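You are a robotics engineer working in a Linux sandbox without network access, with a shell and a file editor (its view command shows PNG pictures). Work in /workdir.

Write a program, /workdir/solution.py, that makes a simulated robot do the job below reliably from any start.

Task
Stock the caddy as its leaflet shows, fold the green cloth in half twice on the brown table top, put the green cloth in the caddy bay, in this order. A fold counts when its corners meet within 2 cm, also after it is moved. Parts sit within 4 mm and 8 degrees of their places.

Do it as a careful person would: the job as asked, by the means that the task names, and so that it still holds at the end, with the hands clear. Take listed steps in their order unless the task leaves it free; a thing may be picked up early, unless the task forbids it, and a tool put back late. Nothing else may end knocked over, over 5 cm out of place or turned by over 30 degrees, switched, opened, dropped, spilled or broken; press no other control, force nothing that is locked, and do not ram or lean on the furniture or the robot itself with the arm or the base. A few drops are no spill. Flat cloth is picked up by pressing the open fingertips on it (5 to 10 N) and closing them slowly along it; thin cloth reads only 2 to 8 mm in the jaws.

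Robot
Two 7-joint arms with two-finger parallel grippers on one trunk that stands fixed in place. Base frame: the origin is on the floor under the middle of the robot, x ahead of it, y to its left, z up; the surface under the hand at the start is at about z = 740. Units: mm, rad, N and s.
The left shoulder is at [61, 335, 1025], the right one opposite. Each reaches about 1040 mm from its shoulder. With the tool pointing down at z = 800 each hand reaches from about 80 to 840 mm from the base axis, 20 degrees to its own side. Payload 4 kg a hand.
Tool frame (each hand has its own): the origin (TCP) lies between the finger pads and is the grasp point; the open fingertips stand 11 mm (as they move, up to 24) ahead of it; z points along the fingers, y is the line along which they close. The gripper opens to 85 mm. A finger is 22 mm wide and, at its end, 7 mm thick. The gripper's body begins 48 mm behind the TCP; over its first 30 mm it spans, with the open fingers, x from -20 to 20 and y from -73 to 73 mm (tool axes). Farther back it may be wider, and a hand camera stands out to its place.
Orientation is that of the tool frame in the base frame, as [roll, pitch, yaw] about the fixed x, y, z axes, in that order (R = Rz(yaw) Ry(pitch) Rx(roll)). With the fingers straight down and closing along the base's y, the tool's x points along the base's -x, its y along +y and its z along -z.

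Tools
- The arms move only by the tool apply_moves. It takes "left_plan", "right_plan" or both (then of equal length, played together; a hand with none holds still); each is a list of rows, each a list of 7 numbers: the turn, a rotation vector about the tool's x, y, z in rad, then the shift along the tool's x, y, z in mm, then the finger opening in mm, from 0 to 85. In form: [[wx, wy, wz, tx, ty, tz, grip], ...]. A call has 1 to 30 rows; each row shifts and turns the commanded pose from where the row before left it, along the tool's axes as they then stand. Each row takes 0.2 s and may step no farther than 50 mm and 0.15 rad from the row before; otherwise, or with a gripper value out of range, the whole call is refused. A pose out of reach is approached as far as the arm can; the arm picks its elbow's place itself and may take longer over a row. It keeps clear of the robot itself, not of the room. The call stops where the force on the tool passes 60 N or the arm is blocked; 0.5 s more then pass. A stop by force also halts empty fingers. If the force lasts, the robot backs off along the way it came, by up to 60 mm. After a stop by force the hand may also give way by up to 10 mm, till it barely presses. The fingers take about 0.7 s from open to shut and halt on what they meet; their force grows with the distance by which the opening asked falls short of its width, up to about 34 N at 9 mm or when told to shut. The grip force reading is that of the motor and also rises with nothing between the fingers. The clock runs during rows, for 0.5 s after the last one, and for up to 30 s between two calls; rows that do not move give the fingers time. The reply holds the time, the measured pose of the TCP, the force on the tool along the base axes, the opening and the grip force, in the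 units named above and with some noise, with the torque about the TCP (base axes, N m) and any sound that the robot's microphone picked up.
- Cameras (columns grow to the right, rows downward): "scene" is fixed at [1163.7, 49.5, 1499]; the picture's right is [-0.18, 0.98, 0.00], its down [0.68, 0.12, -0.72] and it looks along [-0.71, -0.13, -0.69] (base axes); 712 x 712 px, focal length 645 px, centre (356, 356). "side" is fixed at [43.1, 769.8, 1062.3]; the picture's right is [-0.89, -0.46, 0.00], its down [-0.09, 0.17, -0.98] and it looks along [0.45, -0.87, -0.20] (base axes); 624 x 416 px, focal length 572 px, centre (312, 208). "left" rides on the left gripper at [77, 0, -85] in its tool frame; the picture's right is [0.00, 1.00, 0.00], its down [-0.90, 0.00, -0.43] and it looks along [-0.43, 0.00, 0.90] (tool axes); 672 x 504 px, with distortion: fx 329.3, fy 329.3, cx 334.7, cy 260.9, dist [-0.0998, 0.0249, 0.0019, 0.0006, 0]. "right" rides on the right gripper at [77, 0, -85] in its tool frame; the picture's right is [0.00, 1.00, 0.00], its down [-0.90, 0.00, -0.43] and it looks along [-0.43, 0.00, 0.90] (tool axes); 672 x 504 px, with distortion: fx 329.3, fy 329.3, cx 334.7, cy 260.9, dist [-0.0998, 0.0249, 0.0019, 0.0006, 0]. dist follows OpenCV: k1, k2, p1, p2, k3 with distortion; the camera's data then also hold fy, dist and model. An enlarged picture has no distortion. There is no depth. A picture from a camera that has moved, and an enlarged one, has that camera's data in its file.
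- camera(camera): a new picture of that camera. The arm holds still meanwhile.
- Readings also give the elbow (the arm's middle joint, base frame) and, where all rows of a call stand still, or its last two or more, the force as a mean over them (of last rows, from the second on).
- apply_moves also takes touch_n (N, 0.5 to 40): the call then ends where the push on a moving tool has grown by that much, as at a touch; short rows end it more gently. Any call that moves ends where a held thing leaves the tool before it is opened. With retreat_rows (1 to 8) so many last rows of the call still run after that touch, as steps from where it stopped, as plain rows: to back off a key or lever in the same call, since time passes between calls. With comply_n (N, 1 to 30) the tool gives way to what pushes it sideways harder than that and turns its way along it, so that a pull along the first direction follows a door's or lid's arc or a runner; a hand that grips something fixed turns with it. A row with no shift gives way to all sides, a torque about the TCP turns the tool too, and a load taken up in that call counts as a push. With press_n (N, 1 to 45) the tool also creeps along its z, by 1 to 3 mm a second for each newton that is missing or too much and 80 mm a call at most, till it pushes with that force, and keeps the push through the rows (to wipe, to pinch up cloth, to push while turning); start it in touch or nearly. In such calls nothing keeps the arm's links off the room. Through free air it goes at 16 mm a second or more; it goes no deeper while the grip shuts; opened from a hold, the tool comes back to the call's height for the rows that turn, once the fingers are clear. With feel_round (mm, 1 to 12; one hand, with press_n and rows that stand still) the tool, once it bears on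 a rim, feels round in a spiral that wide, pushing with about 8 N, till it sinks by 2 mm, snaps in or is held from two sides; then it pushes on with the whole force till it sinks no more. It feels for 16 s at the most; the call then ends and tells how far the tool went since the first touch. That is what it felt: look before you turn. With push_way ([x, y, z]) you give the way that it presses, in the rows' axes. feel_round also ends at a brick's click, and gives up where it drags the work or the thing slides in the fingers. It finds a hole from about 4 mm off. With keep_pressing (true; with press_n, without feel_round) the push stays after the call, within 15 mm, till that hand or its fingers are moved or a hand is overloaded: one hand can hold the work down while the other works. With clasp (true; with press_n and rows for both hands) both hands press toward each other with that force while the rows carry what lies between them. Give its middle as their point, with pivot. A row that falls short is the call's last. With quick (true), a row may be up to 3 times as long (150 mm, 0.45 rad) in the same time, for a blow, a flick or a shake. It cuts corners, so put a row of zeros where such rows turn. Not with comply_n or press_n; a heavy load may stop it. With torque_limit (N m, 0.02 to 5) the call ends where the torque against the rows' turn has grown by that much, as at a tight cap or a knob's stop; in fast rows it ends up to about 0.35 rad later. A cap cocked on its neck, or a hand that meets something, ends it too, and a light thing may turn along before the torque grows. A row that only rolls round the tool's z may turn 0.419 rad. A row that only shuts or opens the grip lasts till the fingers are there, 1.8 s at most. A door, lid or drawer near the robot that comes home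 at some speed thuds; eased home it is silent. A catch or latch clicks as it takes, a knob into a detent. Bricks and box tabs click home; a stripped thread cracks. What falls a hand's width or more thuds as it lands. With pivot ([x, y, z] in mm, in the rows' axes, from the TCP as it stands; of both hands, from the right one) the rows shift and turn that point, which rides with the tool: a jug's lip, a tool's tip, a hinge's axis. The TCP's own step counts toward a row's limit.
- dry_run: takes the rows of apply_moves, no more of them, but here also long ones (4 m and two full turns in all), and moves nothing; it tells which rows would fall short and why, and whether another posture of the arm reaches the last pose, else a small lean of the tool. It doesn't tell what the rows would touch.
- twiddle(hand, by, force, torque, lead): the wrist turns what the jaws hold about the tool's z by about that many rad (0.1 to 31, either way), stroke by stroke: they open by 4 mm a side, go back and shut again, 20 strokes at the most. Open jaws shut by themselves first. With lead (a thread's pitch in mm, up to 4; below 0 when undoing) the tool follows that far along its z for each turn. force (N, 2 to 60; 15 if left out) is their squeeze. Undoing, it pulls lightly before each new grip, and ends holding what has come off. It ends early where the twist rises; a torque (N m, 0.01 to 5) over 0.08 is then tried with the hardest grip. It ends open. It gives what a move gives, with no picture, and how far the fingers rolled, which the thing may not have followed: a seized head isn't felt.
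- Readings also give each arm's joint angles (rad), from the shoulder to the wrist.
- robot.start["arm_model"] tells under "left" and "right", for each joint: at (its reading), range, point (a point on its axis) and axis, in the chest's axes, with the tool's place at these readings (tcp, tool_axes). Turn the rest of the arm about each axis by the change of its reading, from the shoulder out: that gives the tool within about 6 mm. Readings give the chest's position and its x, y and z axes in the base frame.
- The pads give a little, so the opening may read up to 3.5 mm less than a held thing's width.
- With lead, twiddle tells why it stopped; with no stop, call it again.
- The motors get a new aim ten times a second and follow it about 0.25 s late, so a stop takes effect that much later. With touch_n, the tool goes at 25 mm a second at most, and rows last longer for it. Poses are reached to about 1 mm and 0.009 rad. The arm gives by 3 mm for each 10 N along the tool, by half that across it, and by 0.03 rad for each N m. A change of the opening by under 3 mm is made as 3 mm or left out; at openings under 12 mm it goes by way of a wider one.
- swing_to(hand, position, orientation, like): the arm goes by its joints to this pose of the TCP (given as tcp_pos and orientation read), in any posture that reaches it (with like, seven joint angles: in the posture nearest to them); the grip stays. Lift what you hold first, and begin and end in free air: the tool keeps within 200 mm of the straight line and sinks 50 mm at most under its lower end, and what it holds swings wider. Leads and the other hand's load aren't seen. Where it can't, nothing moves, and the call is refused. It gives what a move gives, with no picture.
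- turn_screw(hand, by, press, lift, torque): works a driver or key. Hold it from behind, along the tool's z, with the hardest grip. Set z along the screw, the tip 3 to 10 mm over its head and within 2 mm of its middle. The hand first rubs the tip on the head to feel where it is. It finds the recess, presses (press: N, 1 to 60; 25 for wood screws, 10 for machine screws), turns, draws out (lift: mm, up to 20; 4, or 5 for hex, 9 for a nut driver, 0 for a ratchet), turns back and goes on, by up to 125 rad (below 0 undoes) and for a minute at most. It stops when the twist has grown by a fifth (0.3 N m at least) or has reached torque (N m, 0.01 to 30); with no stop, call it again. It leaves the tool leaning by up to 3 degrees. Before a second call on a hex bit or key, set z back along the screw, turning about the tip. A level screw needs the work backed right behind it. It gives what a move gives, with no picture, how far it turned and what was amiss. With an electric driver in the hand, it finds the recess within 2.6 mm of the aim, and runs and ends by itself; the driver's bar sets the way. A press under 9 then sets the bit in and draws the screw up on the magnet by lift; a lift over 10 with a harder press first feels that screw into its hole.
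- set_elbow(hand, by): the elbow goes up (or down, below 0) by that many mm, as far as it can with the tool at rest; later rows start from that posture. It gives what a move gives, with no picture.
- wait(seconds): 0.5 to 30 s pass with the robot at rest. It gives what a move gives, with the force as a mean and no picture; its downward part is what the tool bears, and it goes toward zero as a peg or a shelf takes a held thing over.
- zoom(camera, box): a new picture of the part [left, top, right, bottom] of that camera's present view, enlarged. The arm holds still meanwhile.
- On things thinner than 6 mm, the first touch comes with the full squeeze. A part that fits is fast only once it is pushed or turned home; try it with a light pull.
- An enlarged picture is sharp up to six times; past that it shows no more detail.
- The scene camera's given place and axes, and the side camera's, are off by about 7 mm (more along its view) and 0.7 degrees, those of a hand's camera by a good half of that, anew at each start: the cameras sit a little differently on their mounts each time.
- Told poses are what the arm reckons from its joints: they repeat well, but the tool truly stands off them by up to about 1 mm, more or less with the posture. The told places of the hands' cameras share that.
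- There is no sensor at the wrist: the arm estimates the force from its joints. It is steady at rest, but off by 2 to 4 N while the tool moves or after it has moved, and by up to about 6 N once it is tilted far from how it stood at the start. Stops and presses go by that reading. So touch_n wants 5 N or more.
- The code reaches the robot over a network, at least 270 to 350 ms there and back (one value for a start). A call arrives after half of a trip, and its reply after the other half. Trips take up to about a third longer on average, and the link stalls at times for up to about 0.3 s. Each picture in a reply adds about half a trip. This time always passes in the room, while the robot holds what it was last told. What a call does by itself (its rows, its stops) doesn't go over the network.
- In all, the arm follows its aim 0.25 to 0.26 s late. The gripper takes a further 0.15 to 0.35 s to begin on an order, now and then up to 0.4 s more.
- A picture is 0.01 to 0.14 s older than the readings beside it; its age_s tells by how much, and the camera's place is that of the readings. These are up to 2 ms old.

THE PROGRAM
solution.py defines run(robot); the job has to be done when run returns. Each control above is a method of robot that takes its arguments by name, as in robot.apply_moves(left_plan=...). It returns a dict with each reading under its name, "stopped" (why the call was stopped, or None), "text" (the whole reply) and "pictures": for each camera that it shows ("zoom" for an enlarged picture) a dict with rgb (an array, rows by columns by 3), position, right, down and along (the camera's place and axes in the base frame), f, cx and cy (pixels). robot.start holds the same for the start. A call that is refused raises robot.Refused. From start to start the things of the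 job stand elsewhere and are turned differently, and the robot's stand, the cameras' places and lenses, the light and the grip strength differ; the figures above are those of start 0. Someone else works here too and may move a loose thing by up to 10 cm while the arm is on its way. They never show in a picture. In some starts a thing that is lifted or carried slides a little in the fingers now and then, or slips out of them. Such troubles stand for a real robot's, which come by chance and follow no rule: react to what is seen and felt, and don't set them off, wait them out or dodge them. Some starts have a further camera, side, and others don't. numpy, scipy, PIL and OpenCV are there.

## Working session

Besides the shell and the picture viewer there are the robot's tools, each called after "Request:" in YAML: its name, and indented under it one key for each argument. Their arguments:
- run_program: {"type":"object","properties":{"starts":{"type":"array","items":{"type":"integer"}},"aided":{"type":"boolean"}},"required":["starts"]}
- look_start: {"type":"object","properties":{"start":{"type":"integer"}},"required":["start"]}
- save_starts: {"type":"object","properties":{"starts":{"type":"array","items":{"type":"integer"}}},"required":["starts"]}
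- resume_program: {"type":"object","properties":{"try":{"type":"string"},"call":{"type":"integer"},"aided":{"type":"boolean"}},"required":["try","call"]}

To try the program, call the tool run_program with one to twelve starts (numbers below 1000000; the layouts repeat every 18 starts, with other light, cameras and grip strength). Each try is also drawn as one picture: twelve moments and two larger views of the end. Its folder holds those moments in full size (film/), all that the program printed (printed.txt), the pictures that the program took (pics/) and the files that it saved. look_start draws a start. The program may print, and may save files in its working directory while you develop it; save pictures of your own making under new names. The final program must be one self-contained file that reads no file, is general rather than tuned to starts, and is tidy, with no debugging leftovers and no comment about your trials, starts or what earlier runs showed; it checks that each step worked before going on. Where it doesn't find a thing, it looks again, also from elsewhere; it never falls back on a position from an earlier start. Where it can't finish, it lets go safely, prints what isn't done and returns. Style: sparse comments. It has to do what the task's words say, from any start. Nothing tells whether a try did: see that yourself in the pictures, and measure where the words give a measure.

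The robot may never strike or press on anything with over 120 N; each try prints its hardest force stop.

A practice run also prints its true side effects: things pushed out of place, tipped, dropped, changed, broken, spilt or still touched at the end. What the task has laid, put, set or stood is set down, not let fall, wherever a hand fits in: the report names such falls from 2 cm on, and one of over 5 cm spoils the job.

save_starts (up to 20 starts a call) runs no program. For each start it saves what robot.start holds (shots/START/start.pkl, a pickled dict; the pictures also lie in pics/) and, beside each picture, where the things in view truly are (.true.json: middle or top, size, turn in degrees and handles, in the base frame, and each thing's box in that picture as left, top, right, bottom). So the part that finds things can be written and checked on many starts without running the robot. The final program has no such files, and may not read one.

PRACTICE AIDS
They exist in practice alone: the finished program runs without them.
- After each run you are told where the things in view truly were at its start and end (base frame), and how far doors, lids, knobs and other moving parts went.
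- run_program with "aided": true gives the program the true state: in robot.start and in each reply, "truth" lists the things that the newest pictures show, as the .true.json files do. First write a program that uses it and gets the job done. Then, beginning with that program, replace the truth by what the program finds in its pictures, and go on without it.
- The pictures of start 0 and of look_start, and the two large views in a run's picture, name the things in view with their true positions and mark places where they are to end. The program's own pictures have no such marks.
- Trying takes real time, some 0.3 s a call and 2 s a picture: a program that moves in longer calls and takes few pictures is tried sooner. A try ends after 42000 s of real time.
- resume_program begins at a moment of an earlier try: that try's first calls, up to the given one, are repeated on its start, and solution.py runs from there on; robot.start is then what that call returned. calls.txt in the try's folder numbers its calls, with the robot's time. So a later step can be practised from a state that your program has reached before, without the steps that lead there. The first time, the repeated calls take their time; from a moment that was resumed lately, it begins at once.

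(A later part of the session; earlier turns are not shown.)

Request:
run_program:
  starts: [354,355,356,357,358,359,360,361,362,363]
  aided: true

```text
start 354: the program ran to its end; ended at 667 s after 314 calls; force stops 0; side effects: none; picture: runs/041_start354/film.png
truly, at the start (base frame, mm): blue caddy middle [587.0, -319.0, 773.0], turned -94.0 degrees; filler tub middle [425.0, -130.0, 761.0], turned 13.0 degrees; roller sleeve middle [685.0, -116.0, 778.0], turned 152.0 degrees; stain bottle middle [605.0, -159.0, 773.0], turned -123.0 degrees; green cloth middle [539.0, 150.0, 741.0], its own corners [[426.0, -71.0, 741.0], [722.0, 0.0, 741.0], [646.0, 356.0, 741.0], [349.0, 286.0, 741.0]], 100% lying open; brown table top top [680.0, 225.0, 740.0], turned -90.0 degrees; caddy bay top [622.0, -321.0, 746.0], turned -94.0 degrees; white mailer right inner wall middle [490.0, 387.0, 741.0], turned to 0.0 degrees (shut 90.0, open 0.0)
truly, at the end (base frame, mm): blue caddy middle [587.0, -319.0, 773.0], turned -94.0 degrees; filler tub middle [456.0, -124.0, 761.0], turned 39.0 degrees; roller sleeve middle [458.0, -316.0, 800.0], turned -76.0 degrees; stain bottle middle [456.0, -372.0, 779.0], turned 132.0 degrees; green cloth middle [539.0, 150.0, 741.0], its own corners [[426.0, -71.0, 741.0], [722.0, 0.0, 741.0], [646.0, 356.0, 741.0], [349.0, 286.0, 741.0]], 100% lying open; brown table top top [680.0, 225.0, 740.0], turned -90.0 degrees; caddy bay top [621.0, -321.0, 746.0], turned -94.0 degrees; white mailer right back ear middle [574.0, 460.0, 741.0], turned to 0.0 degrees (shut 90.0, open 0.0); white mailer right outer wall middle [490.0, 452.0, 741.0], turned to -0.0 degrees (shut 90.0, open 0.0); white mailer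 back wall middle [576.0, 570.0, 741.0], turned to -0.0 degrees (shut 90.0, open 0.0); white mailer right wall top middle [490.0, 419.0, 741.0], turned to 0.0 degrees (shut 90.0, open 0.0); white mailer right lid wing middle [661.0, 472.0, 741.0], turned to 0.0 degrees (shut 90.0, open 0.0); white mailer middle [490.0, 570.0, 741.0], turned -90.0 degrees; white mailer right inner wall middle [490.0, 387.0, 741.0], turned to 0.0 degrees (shut 90.0, open 0.0); white mailer lid middle [660.0, 570.0, 741.0], turned to -0.0 degrees (shut 90.0, open 0.0); white mailer right front ear middle [405.0, 460.0, 741.0], turned to -0.0 degrees (shut 90.0, open 0.0)
truly, parts that move: white mailer right inner wall turns from 90 (shut) to 0 (open) degrees: 0 at the start, 0 to 0 on the way, 0 at the end; white mailer right front ear turns from 90 (shut) to 0 (open) degrees: -0 at the start, -0 to -0 on the way, -0 at the end; white mailer front wall turns from 90 (shut) to 0 (open) degrees: 0 at the start, 0 to 0 on the way, 0 at the end; white mailer right outer wall turns from 90 (shut) to 0 (open) degrees: -0 at the start, -0 to -0 on the way, -0 at the end; white mailer right wall top turns from 90 (shut) to 0 (open) degrees: 0 at the start, 0 to 0 on the way, 0 at the end; white mailer right back ear turns from 90 (shut) to 0 (open) degrees: 0 at the start, 0 to 0 on the way, 0 at the end; white mailer left front ear turns from 90 (shut) to 0 (open) degrees: -0 at the start, -0 to -0 on the way, -0 at the end; white mailer back wall turns from 90 (shut) to 0 (open) degrees: -0 at the start, -0 to -0 on the way, -0 at the end

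start 355: the program ran to its end; ended at 956 s after 484 calls; force stops 0; side effects: none; picture: runs/041_start355/film.png
truly, at the start (base frame, mm): blue caddy middle [600.0, -366.0, 773.0], turned -93.0 degrees; filler tub middle [566.0, -213.0, 761.0], turned -97.0 degrees; roller sleeve middle [642.0, -174.0, 778.0], turned 138.0 degrees; stain bottle middle [476.0, -198.0, 773.0], turned 135.0 degrees; green cloth middle [586.0, 109.0, 741.0], its own corners [[454.0, -101.0, 741.0], [756.0, -57.0, 741.0], [711.0, 305.0, 741.0], [409.0, 261.0, 741.0]], 100% lying open; brown table top top [730.0, 175.0, 740.0], turned -90.0 degrees; caddy bay top [635.0, -368.0, 746.0], turned -93.0 degrees; white mailer right inner wall middle [540.0, 337.0, 741.0], turned to 0.0 degrees (shut 90.0, open 0.0)
truly, at the end (base frame, mm): blue caddy middle [601.0, -368.0, 773.0], turned -93.0 degrees; filler tub middle [477.0, -302.0, 767.0], turned -89.0 degrees; roller sleeve middle [474.0, -367.0, 800.0], turned 141.0 degrees; stain bottle middle [470.0, -424.0, 779.0], turned -51.0 degrees; green cloth middle [586.0, 109.0, 741.0], its own corners [[454.0, -101.0, 741.0], [756.0, -57.0, 741.0], [711.0, 305.0, 741.0], [409.0, 261.0, 741.0]], 100% lying open; brown table top top [730.0, 175.0, 740.0], turned -90.0 degrees; caddy bay top [636.0, -370.0, 746.0], turned -93.0 degrees; white mailer middle [540.0, 520.0, 741.0], turned -90.0 degrees; white mailer back wall middle [626.0, 520.0, 741.0], turned to -0.0 degrees (shut 90.0, open 0.0); white mailer right outer wall middle [540.0, 402.0, 741.0], turned to -0.0 degrees (shut 90.0, open 0.0); white mailer right back ear middle [625.0, 410.0, 741.0], turned to 0.0 degrees (shut 90.0, open 0.0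); white mailer right wall top middle [540.0, 369.0, 741.0], turned to 0.0 degrees (shut 90.0, open 0.0); white mailer front wall middle [454.0, 520.0, 741.0], turned to 0.0 degrees (shut 90.0, open 0.0); white mailer right front ear middle [455.0, 410.0, 741.0], turned to -0.0 degrees (shut 90.0, open 0.0); white mailer right inner wall middle [540.0, 337.0, 741.0], turned to 0.0 degrees (shut 90.0, open 0.0); white mailer lid middle [710.0, 520.0, 741.0], turned to -0.0 degrees (shut 90.0, open 0.0)
truly, parts that move: white mailer right inner wall turns from 90 (shut) to 0 (open) degrees: 0 at the start, 0 to 0 on the way, 0 at the end; white mailer front wall turns from 90 (shut) to 0 (open) degrees: 0 at the start, 0 to 0 on the way, 0 at the end; white mailer right front ear turns from 90 (shut) to 0 (open) degrees: -0 at the start, -0 to -0 on the way, -0 at the end; white mailer left front ear turns from 90 (shut) to 0 (open) degrees: -0 at the start, -0 to -0 on the way, -0 at the end; white mailer right outer wall turns from 90 (shut) to 0 (open) degrees: -0 at the start, -0 to -0 on the way, -0 at the end; white mailer right wall top turns from 90 (shut) to 0 (open) degrees: 0 at the start, 0 to 0 on the way, 0 at the end; white mailer left outer wall turns from 90 (shut) to 0 (open) degrees: -0 at the start, -0 to -0 on the way, -0 at the end; white mailer back wall turns from 90 (shut) to 0 (open) degrees: -0 at the start, -0 to -0 on the way, -0 at the end

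start 356: the program ran to its end; ended at 1133 s after 469 calls; force stops 0; side effects: pc stain on the floor; picture: runs/041_start356/film.png
truly, at the start (base frame, mm): blue caddy middle [668.0, -265.0, 773.0], turned -90.0 degrees; filler tub middle [498.0, -110.0, 761.0], turned -163.0 degrees; roller sleeve middle [829.0, -106.0, 778.0], turned -6.0 degrees; stain bottle middle [622.0, -122.0, 773.0], turned 12.0 degrees; green cloth middle [609.0, 202.0, 741.0], its own corners [[465.0, 0.0, 741.0], [769.0, 27.0, 741.0], [745.0, 391.0, 741.0], [441.0, 364.0, 741.0]], 100% lying open; brown table top top [780.0, 275.0, 740.0], turned -90.0 degrees; caddy bay top [703.0, -266.0, 746.0], turned -90.0 degrees; white mailer right inner wall middle [590.0, 437.0, 741.0], turned to 0.0 degrees (shut 90.0, open 0.0); white mailer right wall top middle [590.0, 469.0, 741.0], turned to 0.0 degrees (shut 90.0, open 0.0)
truly, at the end (base frame, mm): blue caddy middle [668.0, -266.0, 773.0], turned -90.0 degrees; filler tub middle [541.0, -205.0, 767.0], turned -27.0 degrees; roller sleeve middle [700.0, -264.0, 784.0], turned -143.0 degrees; stain bottle middle [545.0, -599.0, 15.0], turned -180.0 degrees; green cloth middle [609.0, 202.0, 741.0], its own corners [[465.0, 0.0, 741.0], [769.0, 27.0, 741.0], [745.0, 391.0, 741.0], [441.0, 364.0, 741.0]], 100% lying open; brown table top top [780.0, 275.0, 740.0], turned -90.0 degrees; caddy bay top [703.0, -266.0, 746.0], turned -90.0 degrees; white mailer right wall top middle [590.0, 469.0, 741.0], turned to 0.0 degrees (shut 90.0, open 0.0); white mailer right outer wall middle [590.0, 502.0, 741.0], turned to -0.0 degrees (shut 90.0, open 0.0); white mailer right inner wall middle [590.0, 437.0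, 741.0], turned to 0.0 degrees (shut 90.0, open 0.0); white mailer right front ear middle [505.0, 510.0, 741.0], turned to -0.0 degrees (shut 90.0, open 0.0); white mailer right back ear middle [674.0, 510.0, 741.0], turned to 0.0 degrees (shut 90.0, open 0.0); white mailer middle [590.0, 620.0, 741.0], turned -90.0 degrees; white mailer front wall middle [504.0, 620.0, 741.0], turned to 0.0 degrees (shut 90.0, open 0.0); white mailer back wall middle [676.0, 620.0, 741.0], turned to -0.0 degrees (shut 90.0, open 0.0); white mailer right lid wing middle [761.0, 522.0, 741.0], turned to 0.0 degrees (shut 90.0, open 0.0)
truly, parts that move: white mailer right inner wall turns from 90 (shut) to 0 (open) degrees: 0 at the start, 0 to 0 on the way, 0 at the end; white mailer right wall top turns from 90 (shut) to 0 (open) degrees: 0 at the start, 0 to 0 on the way, 0 at the end; white mailer right front ear turns from 90 (shut) to 0 (open) degrees: -0 at the start, -0 to -0 on the way, -0 at the end; white mailer front wall turns from 90 (shut) to 0 (open) degrees: 0 at the start, 0 to 0 on the way, 0 at the end; white mailer right outer wall turns from 90 (shut) to 0 (open) degrees: -0 at the start, -0 to -0 on the way, -0 at the end; white mailer right back ear turns from 90 (shut) to 0 (open) degrees: 0 at the start, 0 to 0 on the way, 0 at the end; white mailer back wall turns from 90 (shut) to 0 (open) degrees: -0 at the start, -0 to -0 on the way, -0 at the end; white mailer left outer wall turns from 90 (shut) to 0 (open) degrees: -0 at the start, -0 to -0 on the way, -0 at the end

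start 357: the program ran to its end; ended at 859 s after 430 calls; force stops 0; side effects: none; picture: runs/041_start357/film.png
truly, at the start (base frame, mm): blue caddy middle [571.0, -253.0, 773.0], turned 90.0 degrees; filler tub middle [468.0, -81.0, 761.0], turned -104.0 degrees; roller sleeve middle [541.0, -69.0, 778.0], turned 39.0 degrees; stain bottle middle [703.0, -9.0, 774.0], turned -43.0 degrees; green cloth middle [593.0, 180.0, 741.0], its own corners [[430.0, -8.0, 741.0], [734.0, -10.0, 741.0], [745.0, 354.0, 741.0], [442.0, 357.0, 741.0]], 100% lying open; brown table top top [680.0, 275.0, 740.0], turned -90.0 degrees; caddy bay top [536.0, -253.0, 746.0], turned 90.0 degrees; white mailer right inner wall middle [490.0, 437.0, 741.0], turned to 0.0 degrees (shut 90.0, open 0.0)
truly, at the end (base frame, mm): blue caddy middle [567.0, -253.0, 773.0], turned 89.0 degrees; filler tub middle [695.0, -314.0, 767.0], turned 35.0 degrees; roller sleeve middle [695.0, -249.0, 800.0], turned -143.0 degrees; stain bottle middle [695.0, -193.0, 779.0], turned 72.0 degrees; green cloth middle [593.0, 180.0, 741.0], its own corners [[430.0, -8.0, 741.0], [735.0, -9.0, 741.0], [745.0, 354.0, 741.0], [442.0, 357.0, 741.0]], 100% lying open; brown table top top [680.0, 275.0, 740.0], turned -90.0 degrees; caddy bay top [532.0, -252.0, 746.0], turned 89.0 degrees; leaflet middle [887.0, -109.0, 873.0], turned -84.0 degrees; white mailer right back ear middle [574.0, 510.0, 741.0], turned to 0.0 degrees (shut 90.0, open 0.0); white mailer right wall top middle [490.0, 469.0, 741.0], turned to 0.0 degrees (shut 90.0, open 0.0); white mailer right outer wall middle [490.0, 502.0, 741.0], turned to -0.0 degrees (shut 90.0, open 0.0); white mailer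 right inner wall middle [490.0, 437.0, 741.0], turned to 0.0 degrees (shut 90.0, open 0.0); white mailer right lid wing middle [661.0, 522.0, 741.0], turned to 0.0 degrees (shut 90.0, open 0.0); white mailer back wall middle [576.0, 620.0, 741.0], turned to -0.0 degrees (shut 90.0, open 0.0); white mailer middle [490.0, 620.0, 741.0], turned -90.0 degrees; white mailer right front ear middle [405.0, 510.0, 741.0], turned to -0.0 degrees (shut 90.0, open 0.0)
truly, parts that move: white mailer right inner wall turns from 90 (shut) to 0 (open) degrees: 0 at the start, 0 to 0 on the way, 0 at the end; white mailer right front ear turns from 90 (shut) to 0 (open) degrees: -0 at the start, -0 to -0 on the way, -0 at the end; white mailer right wall top turns from 90 (shut) to 0 (open) degrees: 0 at the start, 0 to 0 on the way, 0 at the end; white mailer right outer wall turns from 90 (shut) to 0 (open) degrees: -0 at the start, -0 to -0 on the way, -0 at the end; white mailer front wall turns from 90 (shut) to 0 (open) degrees: 0 at the start, 0 to 0 on the way, 0 at the end; white mailer right back ear turns from 90 (shut) to 0 (open) degrees: 0 at the start, 0 to 0 on the way, 0 at the end; white mailer back wall turns from 90 (shut) to 0 (open) degrees: -0 at the start, -0 to -0 on the way, -0 at the end; white mailer left front ear turns from 90 (shut) to 0 (open) degrees: -0 at the start, -0 to -0 on the way, -0 at the end

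start 358: the program ran to its end; ended at 791 s after 409 calls; force stops 0; side effects: none; picture: runs/041_start358/film.png
truly, at the start (base frame, mm): blue caddy middle [568.0, -298.0, 773.0], turned -94.0 degrees; filler tub middle [510.0, -130.0, 761.0], turned 78.0 degrees; roller sleeve middle [750.0, -70.0, 778.0], turned -169.0 degrees; stain bottle middle [730.0, -134.0, 773.0], turned -177.0 degrees; green cloth middle [586.0, 166.0, 741.0], its own corners [[452.0, -43.0, 741.0], [754.0, -1.0, 741.0], [712.0, 361.0, 741.0], [411.0, 318.0, 741.0]], 100% lying open; brown table top top [730.0, 225.0, 740.0], turned -90.0 degrees; caddy bay top [603.0, -301.0, 746.0], turned -94.0 degrees; white mailer right inner wall middle [540.0, 387.0, 741.0], turned to 0.0 degrees (shut 90.0, open 0.0); white mailer right wall top middle [540.0, 419.0, 741.0], turned to 0.0 degrees (shut 90.0, open 0.0); white mailer right outer wall middle [540.0, 452.0, 741.0], turned to -0.0 degrees (shut 90.0, open 0.0); white mailer right front ear middle [455.0, 460.0, 741.0], turned to -0.0 degrees (shut 90.0, open 0.0); leaflet middle [916.0, -173.0, 873.0], turned -86.0 degrees; white mailer right back ear middle [624.0, 460.0, 741.0], turned to 0.0 degrees (shut 90.0, open 0.0)
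truly, at the end (base frame, mm): blue caddy middle [568.0, -300.0, 773.0], turned -93.0 degrees; filler tub middle [446.0, -233.0, 767.0], turned -89.0 degrees; roller sleeve middle [441.0, -298.0, 800.0], turned 140.0 degrees; stain bottle middle [438.0, -355.0, 779.0], turned 63.0 degrees; green cloth middle [586.0, 166.0, 741.0], its own corners [[452.0, -43.0, 741.0], [754.0, -1.0, 741.0], [712.0, 361.0, 741.0], [411.0, 318.0, 741.0]], 100% lying open; brown table top top [730.0, 225.0, 740.0], turned -90.0 degrees; caddy bay top [603.0, -303.0, 746.0], turned -93.0 degrees; white mailer right outer wall middle [540.0, 452.0, 741.0], turned to -0.0 degrees (shut 90.0, open 0.0); white mailer right wall top middle [540.0, 419.0, 741.0], turned to 0.0 degrees (shut 90.0, open 0.0); white mailer right back ear middle [624.0, 460.0, 741.0], turned to 0.0 degrees (shut 90.0, open 0.0); white mailer middle [540.0, 570.0, 741.0], turned -90.0 degrees; white mailer right inner wall middle [540.0, 387.0, 741.0], turned to 0.0 degrees (shut 90.0, open 0.0); white mailer right front ear middle [455.0, 460.0, 741.0], turned to -0.0 degrees (shut 90.0, open 0.0); white mailer back wall middle [626.0, 570.0, 741.0], turned to -0.0 degrees (shut 90.0, open 0.0); white mailer front wall middle [454.0, 570.0, 741.0], turned to 0.0 degrees (shut 90.0, open 0.0); white mailer right lid wing middle [711.0, 472.0, 741.0], turned to 0.0 degrees (shut 90.0, open 0.0)
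truly, parts that move: white mailer right inner wall turns from 90 (shut) to 0 (open) degrees: 0 at the start, 0 to 0 on the way, 0 at the end; white mailer right wall top turns from 90 (shut) to 0 (open) degrees: 0 at the start, 0 to 0 on the way, 0 at the end; white mailer right outer wall turns from 90 (shut) to 0 (open) degrees: -0 at the start, -0 to -0 on the way, -0 at the end; white mailer right front ear turns from 90 (shut) to 0 (open) degrees: -0 at the start, -0 to -0 on the way, -0 at the end; white mailer right back ear turns from 90 (shut) to 0 (open) degrees: 0 at the start, 0 to 0 on the way, 0 at the end; white mailer front wall turns from 90 (shut) to 0 (open) degrees: 0 at the start, 0 to 0 on the way, 0 at the end; white mailer left front ear turns from 90 (shut) to 0 (open) degrees: -0 at the start, -0 to -0 on the way, -0 at the end; white mailer back wall turns from 90 (shut) to 0 (open) degrees: -0 at the start, -0 to -0 on the way, -0 at the end

start 359: the program ran to its end; ended at 1001 s after 486 calls; force stops 0; side effects: none; picture: runs/041_start359/film.png
truly, at the start (base frame, mm): blue caddy middle [545.0, -367.0, 773.0], turned -89.0 degrees; filler tub middle [631.0, -197.0, 761.0], turned 122.0 degrees; roller sleeve middle [479.0, -162.0, 778.0], turned -133.0 degrees; stain bottle middle [405.0, -229.0, 773.0], turned -40.0 degrees; green cloth middle [557.0, 68.0, 741.0], its own corners [[380.0, -107.0, 741.0], [684.0, -132.0, 741.0], [722.0, 231.0, 741.0], [418.0, 255.0, 741.0]], 100% lying open; brown table top top [680.0, 175.0, 740.0], turned -90.0 degrees; caddy bay top [580.0, -367.0, 746.0], turned -89.0 degrees; white mailer right inner wall middle [490.0, 337.0, 741.0], turned to 0.0 degrees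 (shut 90.0, open 0.0)
truly, at the end (base frame, mm): blue caddy middle [547.0, -369.0, 773.0], turned -89.0 degrees; filler tub middle [418.0, -312.0, 767.0], turned -86.0 degrees; roller sleeve middle [420.0, -377.0, 800.0], turned 0.0 degrees; stain bottle middle [421.0, -434.0, 779.0], turned -158.0 degrees; green cloth middle [557.0, 68.0, 741.0], its own corners [[380.0, -107.0, 741.0], [684.0, -132.0, 741.0], [722.0, 231.0, 741.0], [418.0, 255.0, 741.0]], 100% lying open; brown table top top [680.0, 175.0, 740.0], turned -90.0 degrees; caddy bay top [582.0, -368.0, 746.0], turned -89.0 degrees; white mailer back wall middle [576.0, 520.0, 741.0], turned to -0.0 degrees (shut 90.0, open 0.0); white mailer right back ear middle [575.0, 410.0, 741.0], turned to 0.0 degrees (shut 90.0, open 0.0); white mailer middle [490.0, 520.0, 741.0], turned -90.0 degrees; white mailer right outer wall middle [490.0, 402.0, 741.0], turned to -0.0 degrees (shut 90.0, open 0.0); white mailer lid middle [660.0, 520.0, 741.0], turned to -0.0 degrees (shut 90.0, open 0.0); white mailer right lid wing middle [661.0, 422.0, 741.0], turned to 0.0 degrees (shut 90.0, open 0.0); white mailer right wall top middle [490.0, 369.0, 741.0], turned to 0.0 degrees (shut 90.0, open 0.0); white mailer left back ear middle [574.0, 630.0, 741.0], turned to 0.0 degrees (shut 90.0, open 0.0); white mailer right inner wall middle [490.0, 337.0, 741.0], turned to 0.0 degrees (shut 90.0, open 0.0)
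truly, parts that move: white mailer right inner wall turns from 90 (shut) to 0 (open) degrees: 0 at the start, 0 to 0 on the way, 0 at the end; white mailer front wall turns from 90 (shut) to 0 (open) degrees: 0 at the start, 0 to 0 on the way, 0 at the end; white mailer right front ear turns from 90 (shut) to 0 (open) degrees: -0 at the start, -0 to -0 on the way, -0 at the end; white mailer right outer wall turns from 90 (shut) to 0 (open) degrees: -0 at the start, -0 to -0 on the way, -0 at the end; white mailer left front ear turns from 90 (shut) to 0 (open) degrees: -0 at the start, -0 to -0 on the way, -0 at the end; white mailer right wall top turns from 90 (shut) to 0 (open) degrees: 0 at the start, 0 to 0 on the way, 0 at the end; white mailer left outer wall turns from 90 (shut) to 0 (open) degrees: -0 at the start, -0 to -0 on the way, -0 at the end; white mailer back wall turns from 90 (shut) to 0 (open) degrees: -0 at the start, -0 to -0 on the way, -0 at the end

start 360: the program ran to its end; ended at 685 s after 345 calls; force stops 0; side effects: pc stain on the floor; picture: runs/041_start360/film.png
truly, at the start (base frame, mm): blue caddy middle [570.0, -308.0, 773.0], turned -90.0 degrees; filler tub middle [717.0, -27.0, 761.0], turned 116.0 degrees; roller sleeve middle [702.0, -115.0, 778.0], turned -26.0 degrees; stain bottle middle [401.0, -156.0, 773.0], turned 150.0 degrees; green cloth middle [548.0, 122.0, 741.0], its own corners [[386.0, -67.0, 741.0], [691.0, -67.0, 741.0], [699.0, 297.0, 741.0], [394.0, 298.0, 741.0]], 100% lying open; brown table top top [680.0, 225.0, 740.0], turned -90.0 degrees; caddy bay top [605.0, -308.0, 746.0], turned -90.0 degrees; white mailer right inner wall middle [490.0, 387.0, 741.0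], turned to 0.0 degrees (shut 90.0, open 0.0); white mailer right wall top middle [490.0, 419.0, 741.0], turned to 0.0 degrees (shut 90.0, open 0.0); leaflet middle [870.0, -93.0, 873.0], turned -91.0 degrees; white mailer right outer wall middle [490.0, 452.0, 741.0], turned to -0.0 degrees (shut 90.0, open 0.0); white mailer right back ear middle [575.0, 460.0, 741.0], turned to 0.0 degrees (shut 90.0, open 0.0); white mailer right front ear middle [405.0, 460.0, 741.0], turned to -0.0 degrees (shut 90.0, open 0.0)
truly, at the end (base frame, mm): blue caddy middle [496.0, -322.0, 773.0], turned -91.0 degrees; filler tub middle [370.0, -260.0, 767.0], turned -160.0 degrees; roller sleeve middle [368.0, -326.0, 800.0], turned 36.0 degrees; stain bottle middle [242.0, -299.0, 15.0], turned 75.0 degrees; green cloth middle [548.0, 122.0, 741.0], its own corners [[386.0, -67.0, 741.0], [691.0, -67.0, 741.0], [699.0, 297.0, 741.0], [394.0, 298.0, 741.0]], 100% lying open; brown table top top [680.0, 225.0, 740.0], turned -90.0 degrees; caddy bay top [531.0, -323.0, 746.0], turned -91.0 degrees; white mailer right back ear middle [575.0, 460.0, 741.0], turned to 0.0 degrees (shut 90.0, open 0.0); white mailer right outer wall middle [490.0, 452.0, 741.0], turned to -0.0 degrees (shut 90.0, open 0.0); white mailer back wall middle [576.0, 570.0, 741.0], turned to -0.0 degrees (shut 90.0, open 0.0); white mailer right wall top middle [490.0, 419.0, 741.0], turned to 0.0 degrees (shut 90.0, open 0.0); white mailer right lid wing middle [661.0, 471.0, 741.0], turned to 0.0 degrees (shut 90.0, open 0.0); white mailer middle [490.0, 570.0, 741.0], turned -90.0 degrees; white mailer right inner wall middle [490.0, 387.0, 741.0], turned to 0.0 degrees (shut 90.0, open 0.0); white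 mailer lid middle [660.0, 570.0, 741.0], turned to -0.0 degrees (shut 90.0, open 0.0); white mailer right front ear middle [405.0, 460.0, 741.0], turned to -0.0 degrees (shut 90.0, open 0.0)
truly, parts that move: white mailer right inner wall turns from 90 (shut) to 0 (open) degrees: 0 at the start, 0 to 0 on the way, 0 at the end; white mailer right wall top turns from 90 (shut) to 0 (open) degrees: 0 at the start, 0 to 0 on the way, 0 at the end; white mailer right outer wall turns from 90 (shut) to 0 (open) degrees: -0 at the start, -0 to -0 on the way, -0 at the end; white mailer right back ear turns from 90 (shut) to 0 (open) degrees: 0 at the start, 0 to 0 on the way, 0 at the end; white mailer right front ear turns from 90 (shut) to 0 (open) degrees: -0 at the start, -0 to -0 on the way, -0 at the end; white mailer front wall turns from 90 (shut) to 0 (open) degrees: 0 at the start, 0 to 0 on the way, 0 at the end; white mailer back wall turns from 90 (shut) to 0 (open) degrees: -0 at the start, -0 to -0 on the way, -0 at the end; white mailer right lid wing turns from 90 (shut) to 0 (open) degrees: 0 at the start, 0 to 0 on the way, 0 at the end

start 361: the program ran to its end; ended at 836 s after 439 calls; force stops 0; side effects: none; picture: runs/041_start361/film.png
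truly, at the start (base frame, mm): blue caddy middle [617.0, -213.0, 773.0], turned -86.0 degrees; filler tub middle [536.0, -36.0, 761.0], turned -29.0 degrees; roller sleeve middle [692.0, -16.0, 778.0], turned 94.0 degrees; stain bottle middle [608.0, -17.0, 773.0], turned 150.0 degrees; green cloth middle [673.0, 227.0, 742.0], its own corners [[555.0, 15.0, 741.0], [810.0, 69.0, 741.0], [796.0, 418.0, 742.0], [495.0, 375.0, 741.0]], 99% lying open; brown table top top [780.0, 325.0, 740.0], turned -90.0 degrees; caddy bay top [652.0, -211.0, 746.0], turned -86.0 degrees; white mailer right inner wall middle [590.0, 487.0, 741.0], turned to 0.0 degrees (shut 90.0, open 0.0); white mailer right wall top middle [590.0, 519.0, 741.0], turned to 0.0 degrees (shut 90.0, open 0.0); white mailer right front ear middle [505.0, 560.0, 741.0], turned to -0.0 degrees (shut 90.0, open 0.0); white mailer right outer wall middle [590.0, 552.0, 741.0], turned to -0.0 degrees (shut 90.0, open 0.0)
truly, at the end (base frame, mm): blue caddy middle [616.0, -214.0, 773.0], turned -86.0 degrees; filler tub middle [485.0, -163.0, 767.0], turned 72.0 degrees; roller sleeve middle [489.0, -229.0, 800.0], turned 109.0 degrees; stain bottle middle [494.0, -285.0, 779.0], turned 97.0 degrees; green cloth middle [673.0, 227.0, 742.0], its own corners [[555.0, 15.0, 741.0], [810.0, 69.0, 741.0], [796.0, 418.0, 742.0], [495.0, 375.0, 741.0]], 99% lying open; brown table top top [780.0, 325.0, 740.0], turned -90.0 degrees; caddy bay top [651.0, -211.0, 746.0], turned -86.0 degrees; white mailer right inner wall middle [590.0, 487.0, 741.0], turned to 0.0 degrees (shut 90.0, open 0.0); white mailer right wall top middle [590.0, 519.0, 741.0], turned to 0.0 degrees (shut 90.0, open 0.0); white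 mailer right outer wall middle [590.0, 552.0, 741.0], turned to -0.0 degrees (shut 90.0, open 0.0); white mailer right front ear middle [505.0, 560.0, 741.0], turned to -0.0 degrees (shut 90.0, open 0.0); white mailer right back ear middle [674.0, 560.0, 741.0], turned to 0.0 degrees (shut 90.0, open 0.0); white mailer middle [590.0, 670.0, 741.0], turned -90.0 degrees; white mailer front wall middle [504.0, 670.0, 741.0], turned to 0.0 degrees (shut 90.0, open 0.0); white mailer right lid wing middle [761.0, 572.0, 741.0], turned to 0.0 degrees (shut 90.0, open 0.0); white mailer back wall middle [676.0, 670.0, 741.0], turned to -0.0 degrees (shut 90.0, open 0.0)
truly, parts that move: white mailer right inner wall turns from 90 (shut) to 0 (open) degrees: 0 at the start, 0 to 0 on the way, 0 at the end; white mailer right wall top turns from 90 (shut) to 0 (open) degrees: 0 at the start, 0 to 0 on the way, 0 at the end; white mailer right front ear turns from 90 (shut) to 0 (open) degrees: -0 at the start, -0 to -0 on the way, -0 at the end; white mailer right outer wall turns from 90 (shut) to 0 (open) degrees: -0 at the start, -0 to -0 on the way, -0 at the end; white mailer front wall turns from 90 (shut) to 0 (open) degrees: 0 at the start, 0 to 0 on the way, 0 at the end; white mailer right back ear turns from 90 (shut) to 0 (open) degrees: 0 at the start, 0 to 0 on the way, 0 at the end; white mailer left front ear turns from 90 (shut) to 0 (open) degrees: -0 at the start, -0 to -0 on the way, -0 at the end; white mailer back wall turns from 90 (shut) to 0 (open) degrees: -0 at the start, -0 to -0 on the way, -0 at the end

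start 362: the program ran to its end; ended at 835 s after 414 calls; force stops 0; side effects: none; picture: runs/041_start362/film.png
truly, at the start (base frame, mm): blue caddy middle [559.0, -338.0, 773.0], turned 87.0 degrees; filler tub middle [486.0, -115.0, 761.0], turned -24.0 degrees; roller sleeve middle [725.0, -141.0, 778.0], turned 81.0 degrees; stain bottle middle [561.0, -146.0, 773.0], turned -150.0 degrees; green cloth middle [531.0, 128.0, 741.0], its own corners [[332.0, -22.0, 741.0], [630.0, -87.0, 741.0], [716.0, 267.0, 741.0], [418.0, 332.0, 741.0]], 100% lying open; brown table top top [680.0, 225.0, 740.0], turned -90.0 degrees; caddy bay top [524.0, -336.0, 746.0], turned 87.0 degrees
truly, at the end (base frame, mm): blue caddy middle [552.0, -339.0, 773.0], turned 88.0 degrees; filler tub middle [677.0, -404.0, 767.0], turned 26.0 degrees; roller sleeve middle [681.0, -337.0, 800.0], turned 55.0 degrees; stain bottle middle [682.0, -281.0, 779.0], turned 170.0 degrees; green cloth middle [531.0, 128.0, 741.0], its own corners [[332.0, -22.0, 741.0], [630.0, -87.0, 741.0], [716.0, 267.0, 741.0], [418.0, 332.0, 741.0]], 100% lying open; brown table top top [680.0, 225.0, 740.0], turned -90.0 degrees; caddy bay top [517.0, -337.0, 746.0], turned 88.0 degrees; leaflet middle [874.0, -209.0, 873.0], turned -86.0 degrees; white mailer right back ear middle [574.0, 460.0, 741.0], turned to 0.0 degrees (shut 90.0, open 0.0); white mailer right outer wall middle [490.0, 452.0, 741.0], turned to -0.0 degrees (shut 90.0, open 0.0); white mailer back wall middle [576.0, 570.0, 741.0], turned to -0.0 degrees (shut 90.0, open 0.0); white mailer right wall top middle [490.0, 419.0, 741.0], turned to 0.0 degrees (shut 90.0, open 0.0); white mailer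 right lid wing middle [661.0, 472.0, 741.0], turned to 0.0 degrees (shut 90.0, open 0.0); white mailer middle [490.0, 570.0, 741.0], turned -90.0 degrees; white mailer right inner wall middle [490.0, 387.0, 741.0], turned to 0.0 degrees (shut 90.0, open 0.0); white mailer lid middle [660.0, 570.0, 741.0], turned to -0.0 degrees (shut 90.0, open 0.0)
truly, parts that move: white mailer right front ear turns from 90 (shut) to 0 (open) degrees: -0 at the start, -0 to -0 on the way, -0 at the end; white mailer front wall turns from 90 (shut) to 0 (open) degrees: 0 at the start, 0 to 0 on the way, 0 at the end; white mailer right outer wall turns from 90 (shut) to 0 (open) degrees: -0 at the start, -0 to -0 on the way, -0 at the end; white mailer right wall top turns from 90 (shut) to 0 (open) degrees: 0 at the start, 0 to 0 on the way, 0 at the end; white mailer right inner wall turns from 90 (shut) to 0 (open) degrees: 0 at the start, 0 to 0 on the way, 0 at the end; white mailer right back ear turns from 90 (shut) to 0 (open) degrees: 0 at the start, 0 to 0 on the way, 0 at the end; white mailer left front ear turns from 90 (shut) to 0 (open) degrees: -0 at the start, -0 to -0 on the way, -0 at the end; white mailer back wall turns from 90 (shut) to 0 (open) degrees: -0 at the start, -0 to -0 on the way, -0 at the end

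start 363: the program ran to its end; ended at 886 s after 415 calls; force stops 0; side effects: none; picture: runs/041_start363/film.png
truly, at the start (base frame, mm): blue caddy middle [586.0, -272.0, 773.0], turned 98.0 degrees; filler tub middle [480.0, -80.0, 761.0], turned -70.0 degrees; roller sleeve middle [788.0, -63.0, 778.0], turned -115.0 degrees; stain bottle middle [580.0, -102.0, 773.0], turned 115.0 degrees; green cloth middle [553.0, 152.0, 741.0], its own corners [[400.0, -44.0, 741.0], [705.0, -31.0, 741.0], [697.0, 334.0, 741.0], [393.0, 321.0, 741.0]], 100% lying open; brown table top top [730.0, 275.0, 740.0], turned -90.0 degrees; caddy bay top [551.0, -277.0, 746.0], turned 98.0 degrees
truly, at the end (base frame, mm): blue caddy middle [586.0, -272.0, 773.0], turned 98.0 degrees; filler tub middle [550.0, -297.0, 767.0], turned 11.0 degrees; roller sleeve middle [712.0, -248.0, 800.0], turned 134.0 degrees; stain bottle middle [704.0, -192.0, 779.0], turned -120.0 degrees; green cloth middle [553.0, 152.0, 741.0], its own corners [[400.0, -44.0, 741.0], [705.0, -31.0, 741.0], [697.0, 334.0, 741.0], [393.0, 321.0, 741.0]], 100% lying open; brown table top top [730.0, 275.0, 740.0], turned -90.0 degrees; caddy bay top [551.0, -277.0, 746.0], turned 98.0 degrees; white mailer right wall top middle [540.0, 469.0, 741.0], turned to 0.0 degrees (shut 90.0, open 0.0); white mailer right outer wall middle [540.0, 502.0, 741.0], turned to -0.0 degrees (shut 90.0, open 0.0); white mailer right inner wall middle [540.0, 437.0, 741.0], turned to 0.0 degrees (shut 90.0, open 0.0); white mailer right back ear middle [625.0, 510.0, 741.0], turned to 0.0 degrees (shut 90.0, open 0.0); white mailer right front ear middle [455.0, 510.0, 741.0], turned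 to -0.0 degrees (shut 90.0, open 0.0); white mailer middle [540.0, 620.0, 741.0], turned -90.0 degrees; white mailer back wall middle [626.0, 620.0, 741.0], turned to -0.0 degrees (shut 90.0, open 0.0); white mailer right lid wing middle [711.0, 521.0, 741.0], turned to 0.0 degrees (shut 90.0, open 0.0); white mailer front wall middle [454.0, 620.0, 741.0], turned to 0.0 degrees (shut 90.0, open 0.0)
truly, parts that move: white mailer right front ear turns from 90 (shut) to 0 (open) degrees: -0 at the start, -0 to -0 on the way, -0 at the end; white mailer front wall turns from 90 (shut) to 0 (open) degrees: 0 at the start, 0 to 0 on the way, 0 at the end; white mailer right wall top turns from 90 (shut) to 0 (open) degrees: 0 at the start, 0 to 0 on the way, 0 at the end; white mailer right outer wall turns from 90 (shut) to 0 (open) degrees: -0 at the start, -0 to -0 on the way, -0 at the end; white mailer right inner wall turns from 90 (shut) to 0 (open) degrees: 0 at the start, 0 to 0 on the way, 0 at the end; white mailer right back ear turns from 90 (shut) to 0 (open) degrees: 0 at the start, 0 to 0 on the way, 0 at the end; white mailer left front ear turns from 90 (shut) to 0 (open) degrees: -0 at the start, -0 to -0 on the way, -0 at the end; white mailer back wall turns from 90 (shut) to 0 (open) degrees: -0 at the start, -0 to -0 on the way, -0 at the end
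```

```bash
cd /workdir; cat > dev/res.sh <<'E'
for d in runs/$1_start*; do echo == ${d##*start}; grep -E "LANDED|RESULT|TRIAL" $d/log.txt | grep -v dropped | sed 's/filler tub/T/g;s/roller sleeve/S/g;s/stain bottle/B/g;s/LANDED //;s/RESULT //;s/tilt //;s/\.[0-9]*//g' | tr -s ' ' | cut -c1-70 | tr '\n' '|' ; echo; done
E
bash dev/res.sh 041
```

```text
== 354
FAILED T the T was not found [-143 183 761 ] 180|S [ 28 -6 763 ] 90 pic 26|ok S 142 0|B [ 39 68 761 ] 90 pic 49|ok B 207 0|B [-127 -63 779 ] 0 pic 81|ok B 51 0|B [-126 -65 775 ] 95 pic 88|ok B 149 0|
== 355
T [-130 57 777 ] 57 pic 8|ok T 96 0|T [-124 73 783 ] 0 pic 25|ok T 103 0|T [-70 131 761 ] 0 pic 42|ok T 54 0|T [-128 64 777 ] 44 pic 53|ok T 100 0|S [-41 11 763 ] 90 pic 70|ok S 136 180|B [ 32 -31 761 ] 90 pic 93|ok B 138 0|B [-140 -34 777 ] 90 pic 116|ok B 185 0|B [-125 -49 785 ] 31 pic 145|ok B 110 0|
== 356
T [-140 96 783 ] 0 pic 8|ok T 106 0|T [-136 85 783 ] 0 pic 25|ok T 101 0|T [-157 148 764 ] 88 pic 42|ok T 145 0|T [-147 127 761 ] 0 pic 65|ok T 65 0|S [-47 -9 774 ] 109 pic 76|FAILED S the S could not be seated [ 33 3 784 ] 180|FAILED B the B was not found [-120 -332 15 ] 90|
== 357
T [-48 -8 770 ] 88 pic 8|ok T 146 0|T [-32 27 767 ] 0 pic 32|ok T 59 0|T [-89 32 791 ] 0 pic 43|ok T 106 0|T [-39 29 770 ] 88 pic 60|ok T 143 0|S [ 29 -2 763 ] 90 pic 84|ok S 147 0|B [-130 -241 774 ] 4 pic 107|ok B 94 0|B [-101 -219 773 ] 0 pic 126|ok B 68 0|B [-102 -210 773 ] 0 pic 138|ok B 62 0|
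== 358
T [-83 150 761 ] 0 pic 8|ok T 88 0|T [-141 162 764 ] 88 pic 26|ok T 92 0|T [-120 77 783 ] 0 pic 44|ok T 93 0|T [-124 173 764 ] 88 pic 61|ok T 132 0|S [-121 18 784 ] 97 pic 87|ok S 191 180|TRIAL B 0 the B is not where it was|B [150 175 773 ] 0 pic 115|ok B 50 0|B [-129 -62 779 ] 0 pic 126|ok B 43 0|B [-72 -60 779 ] 0 pic 133|ok B 67 0|
== 359
T [-127 58 767 ] 0 pic 8|ok T 42 0|T [-134 61 777 ] 53 pic 15|ok T 139 0|T [-133 61 777 ] 42 pic 38|ok T 97 0|T [-81 88 791 ] 0 pic 55|ok T 60 0|S [ 26 -18 763 ] 90 pic 66|ok S 165 180|B [-128 -59 779 ] 0 pic 95|ok B 42 0|B [-129 -64 775 ] 95 pic 102|ok B 172 0|B [-131 -62 775 ] 95 pic 131|ok B 249 0|
== 360
T [-131 61 774 ] 22 pic 11|ok T 110 0|T [-48 125 761 ] 0 pic 28|ok T 62 0|T [-17 143 761 ] 0 pic 39|ok T 63 0|T [-20 138 761 ] 0 pic 50|ok T 59 0|S [ -6 -4 763 ] 90 pic 61|ok S 102 0|B [-148 -79 776 ] 89 pic 84|ok B 152 0|FAILED B the B was not found [-254 19 15 ] 90|
== 361
T [-129 55 777 ] 58 pic 8|ok T 92 0|T [-127 53 777 ] 53 pic 25|ok T 98 0|T [-119 82 783 ] 0 pic 43|ok T 89 0|T [-96 141 761 ] 0 pic 61|ok T 78 0|S [ 31 135 778 ] 0 pic 78|ok S 54 0|B [-126 -61 779 ] 0 pic 95|ok B 72 0|B [-126 -62 779 ] 0 pic 102|ok B 46 0|B [ 7 163 773 ] 0 pic 112|ok B 272 0|
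== 362
T [-129 60 778 ] 66 pic 14|ok T 188 0|TRIAL T 1 a move was stopped: stopped in row 5 (right hand): the held |T [-126 55 774 ] 22 pic 44|ok T 101 0|T [-127 58 767 ] 0 pic 61|ok T 49 0|T [-31 38 770 ] 88 pic 68|ok T 202 0|S [-149 -175 778 ] 0 pic 106|ok S 68 0|B [-127 -62 779 ] 0 pic 117|ok B 46 0|B [-127 -63 779 ] 0 pic 124|ok B 45 0|TRIAL B 2 a move was stopped: stopped in row 5 (right hand): the held |B [-135 -80 795 ] 0 pic 131|ok B 100 0|
== 363
T [-127 61 778 ] 67 pic 14|ok T 171 0|FAILED T the T was not found [ 27 6 767 ] 180|S [-128 -6 800 ] 0 pic 55|ok S 56 0|B [-115 -77 795 ] 0 pic 62|ok B 263 0|TRIAL B 1 a move was stopped: stopped in row 5 (right hand): the held |B [-127 -61 779 ] 0 pic 108|ok B 49 0|B [-122 -182 755 ] 90 pic 115|ok B 207 0|
```

```bash
cd /workdir; ls; ls dev | head -100; ls src; wc -l src/*.py; ls runs | tail -30
```

```text
__pycache__
dev
pics
runs
shots
solution.py
src
start0
a.png
ab.py
b.png
build.sh
bx.sh
cases.py
data.py
e1.py
e2.py
e3.py
e4.py
e5.py
e6.py
e7.py
final.sh
final_032.py
g_fold_017.py
g_fold_020.py
g_fold_021.py
g_fold_022.py
g_fold_030.py
g_fold_033.py
geo.py
kin.py
left.png
lg.py
lib0.py
libx.py
lint.py
mkstate.py
model.py
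mont.py
pm.py
pm2.py
pool.py
res.sh
right.png
s312.png
s313.png
scene0.png
scene1.png
sheet.py
shim.py
src_040
state.py
t1.py
t10.py
t11.py
t12.py
t13.py
t14.py
t15.py
t16.py
t17.py
t18.py
t19.py
t2.py
t20.py
t21.py
t22.py
t23.py
t24.py
t25.py
t26.py
t27.py
t28.py
t29.py
t3.py
t30.py
t31.py
t32.py
t33.py
t34.py
t35.py
t36.py
t37.py
t38.py
t39.py
t4.py
t40.py
t41.py
t42.py
t43.py
t44.py
t45.py
t46.py
t47.py
t48.py
t49.py
t5.py
t50.py
t51.py
t52.py
t53.py
t53_filler.txt
t54.py
t55.py
t55_filler.pkl
t55_roller.pkl
t55_stain.pkl
a_head.py
b_view.py
c_caddy.py
d_parts.py
d_sheet.py
e_arm.py
f_stock.py
g_fold.py
h_main.py
   62 src/a_head.py
  132 src/b_view.py
  109 src/c_caddy.py
  196 src/d_parts.py
  128 src/d_sheet.py
  207 src/e_arm.py
  388 src/f_stock.py
  317 src/g_fold.py
   22 src/h_main.py
 1561 total
038_start335
038_start336
038_start337
038_start338
038_start339
038_start340
038_start341
039_start337
040_start342
040_start343
040_start344
040_start345
040_start346
040_start347
040_start348
040_start349
040_start350
040_start351
040_start352
040_start353
041_start354
041_start355
041_start356
041_start357
041_start358
041_start359
041_start360
041_start361
041_start362
041_start363
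```

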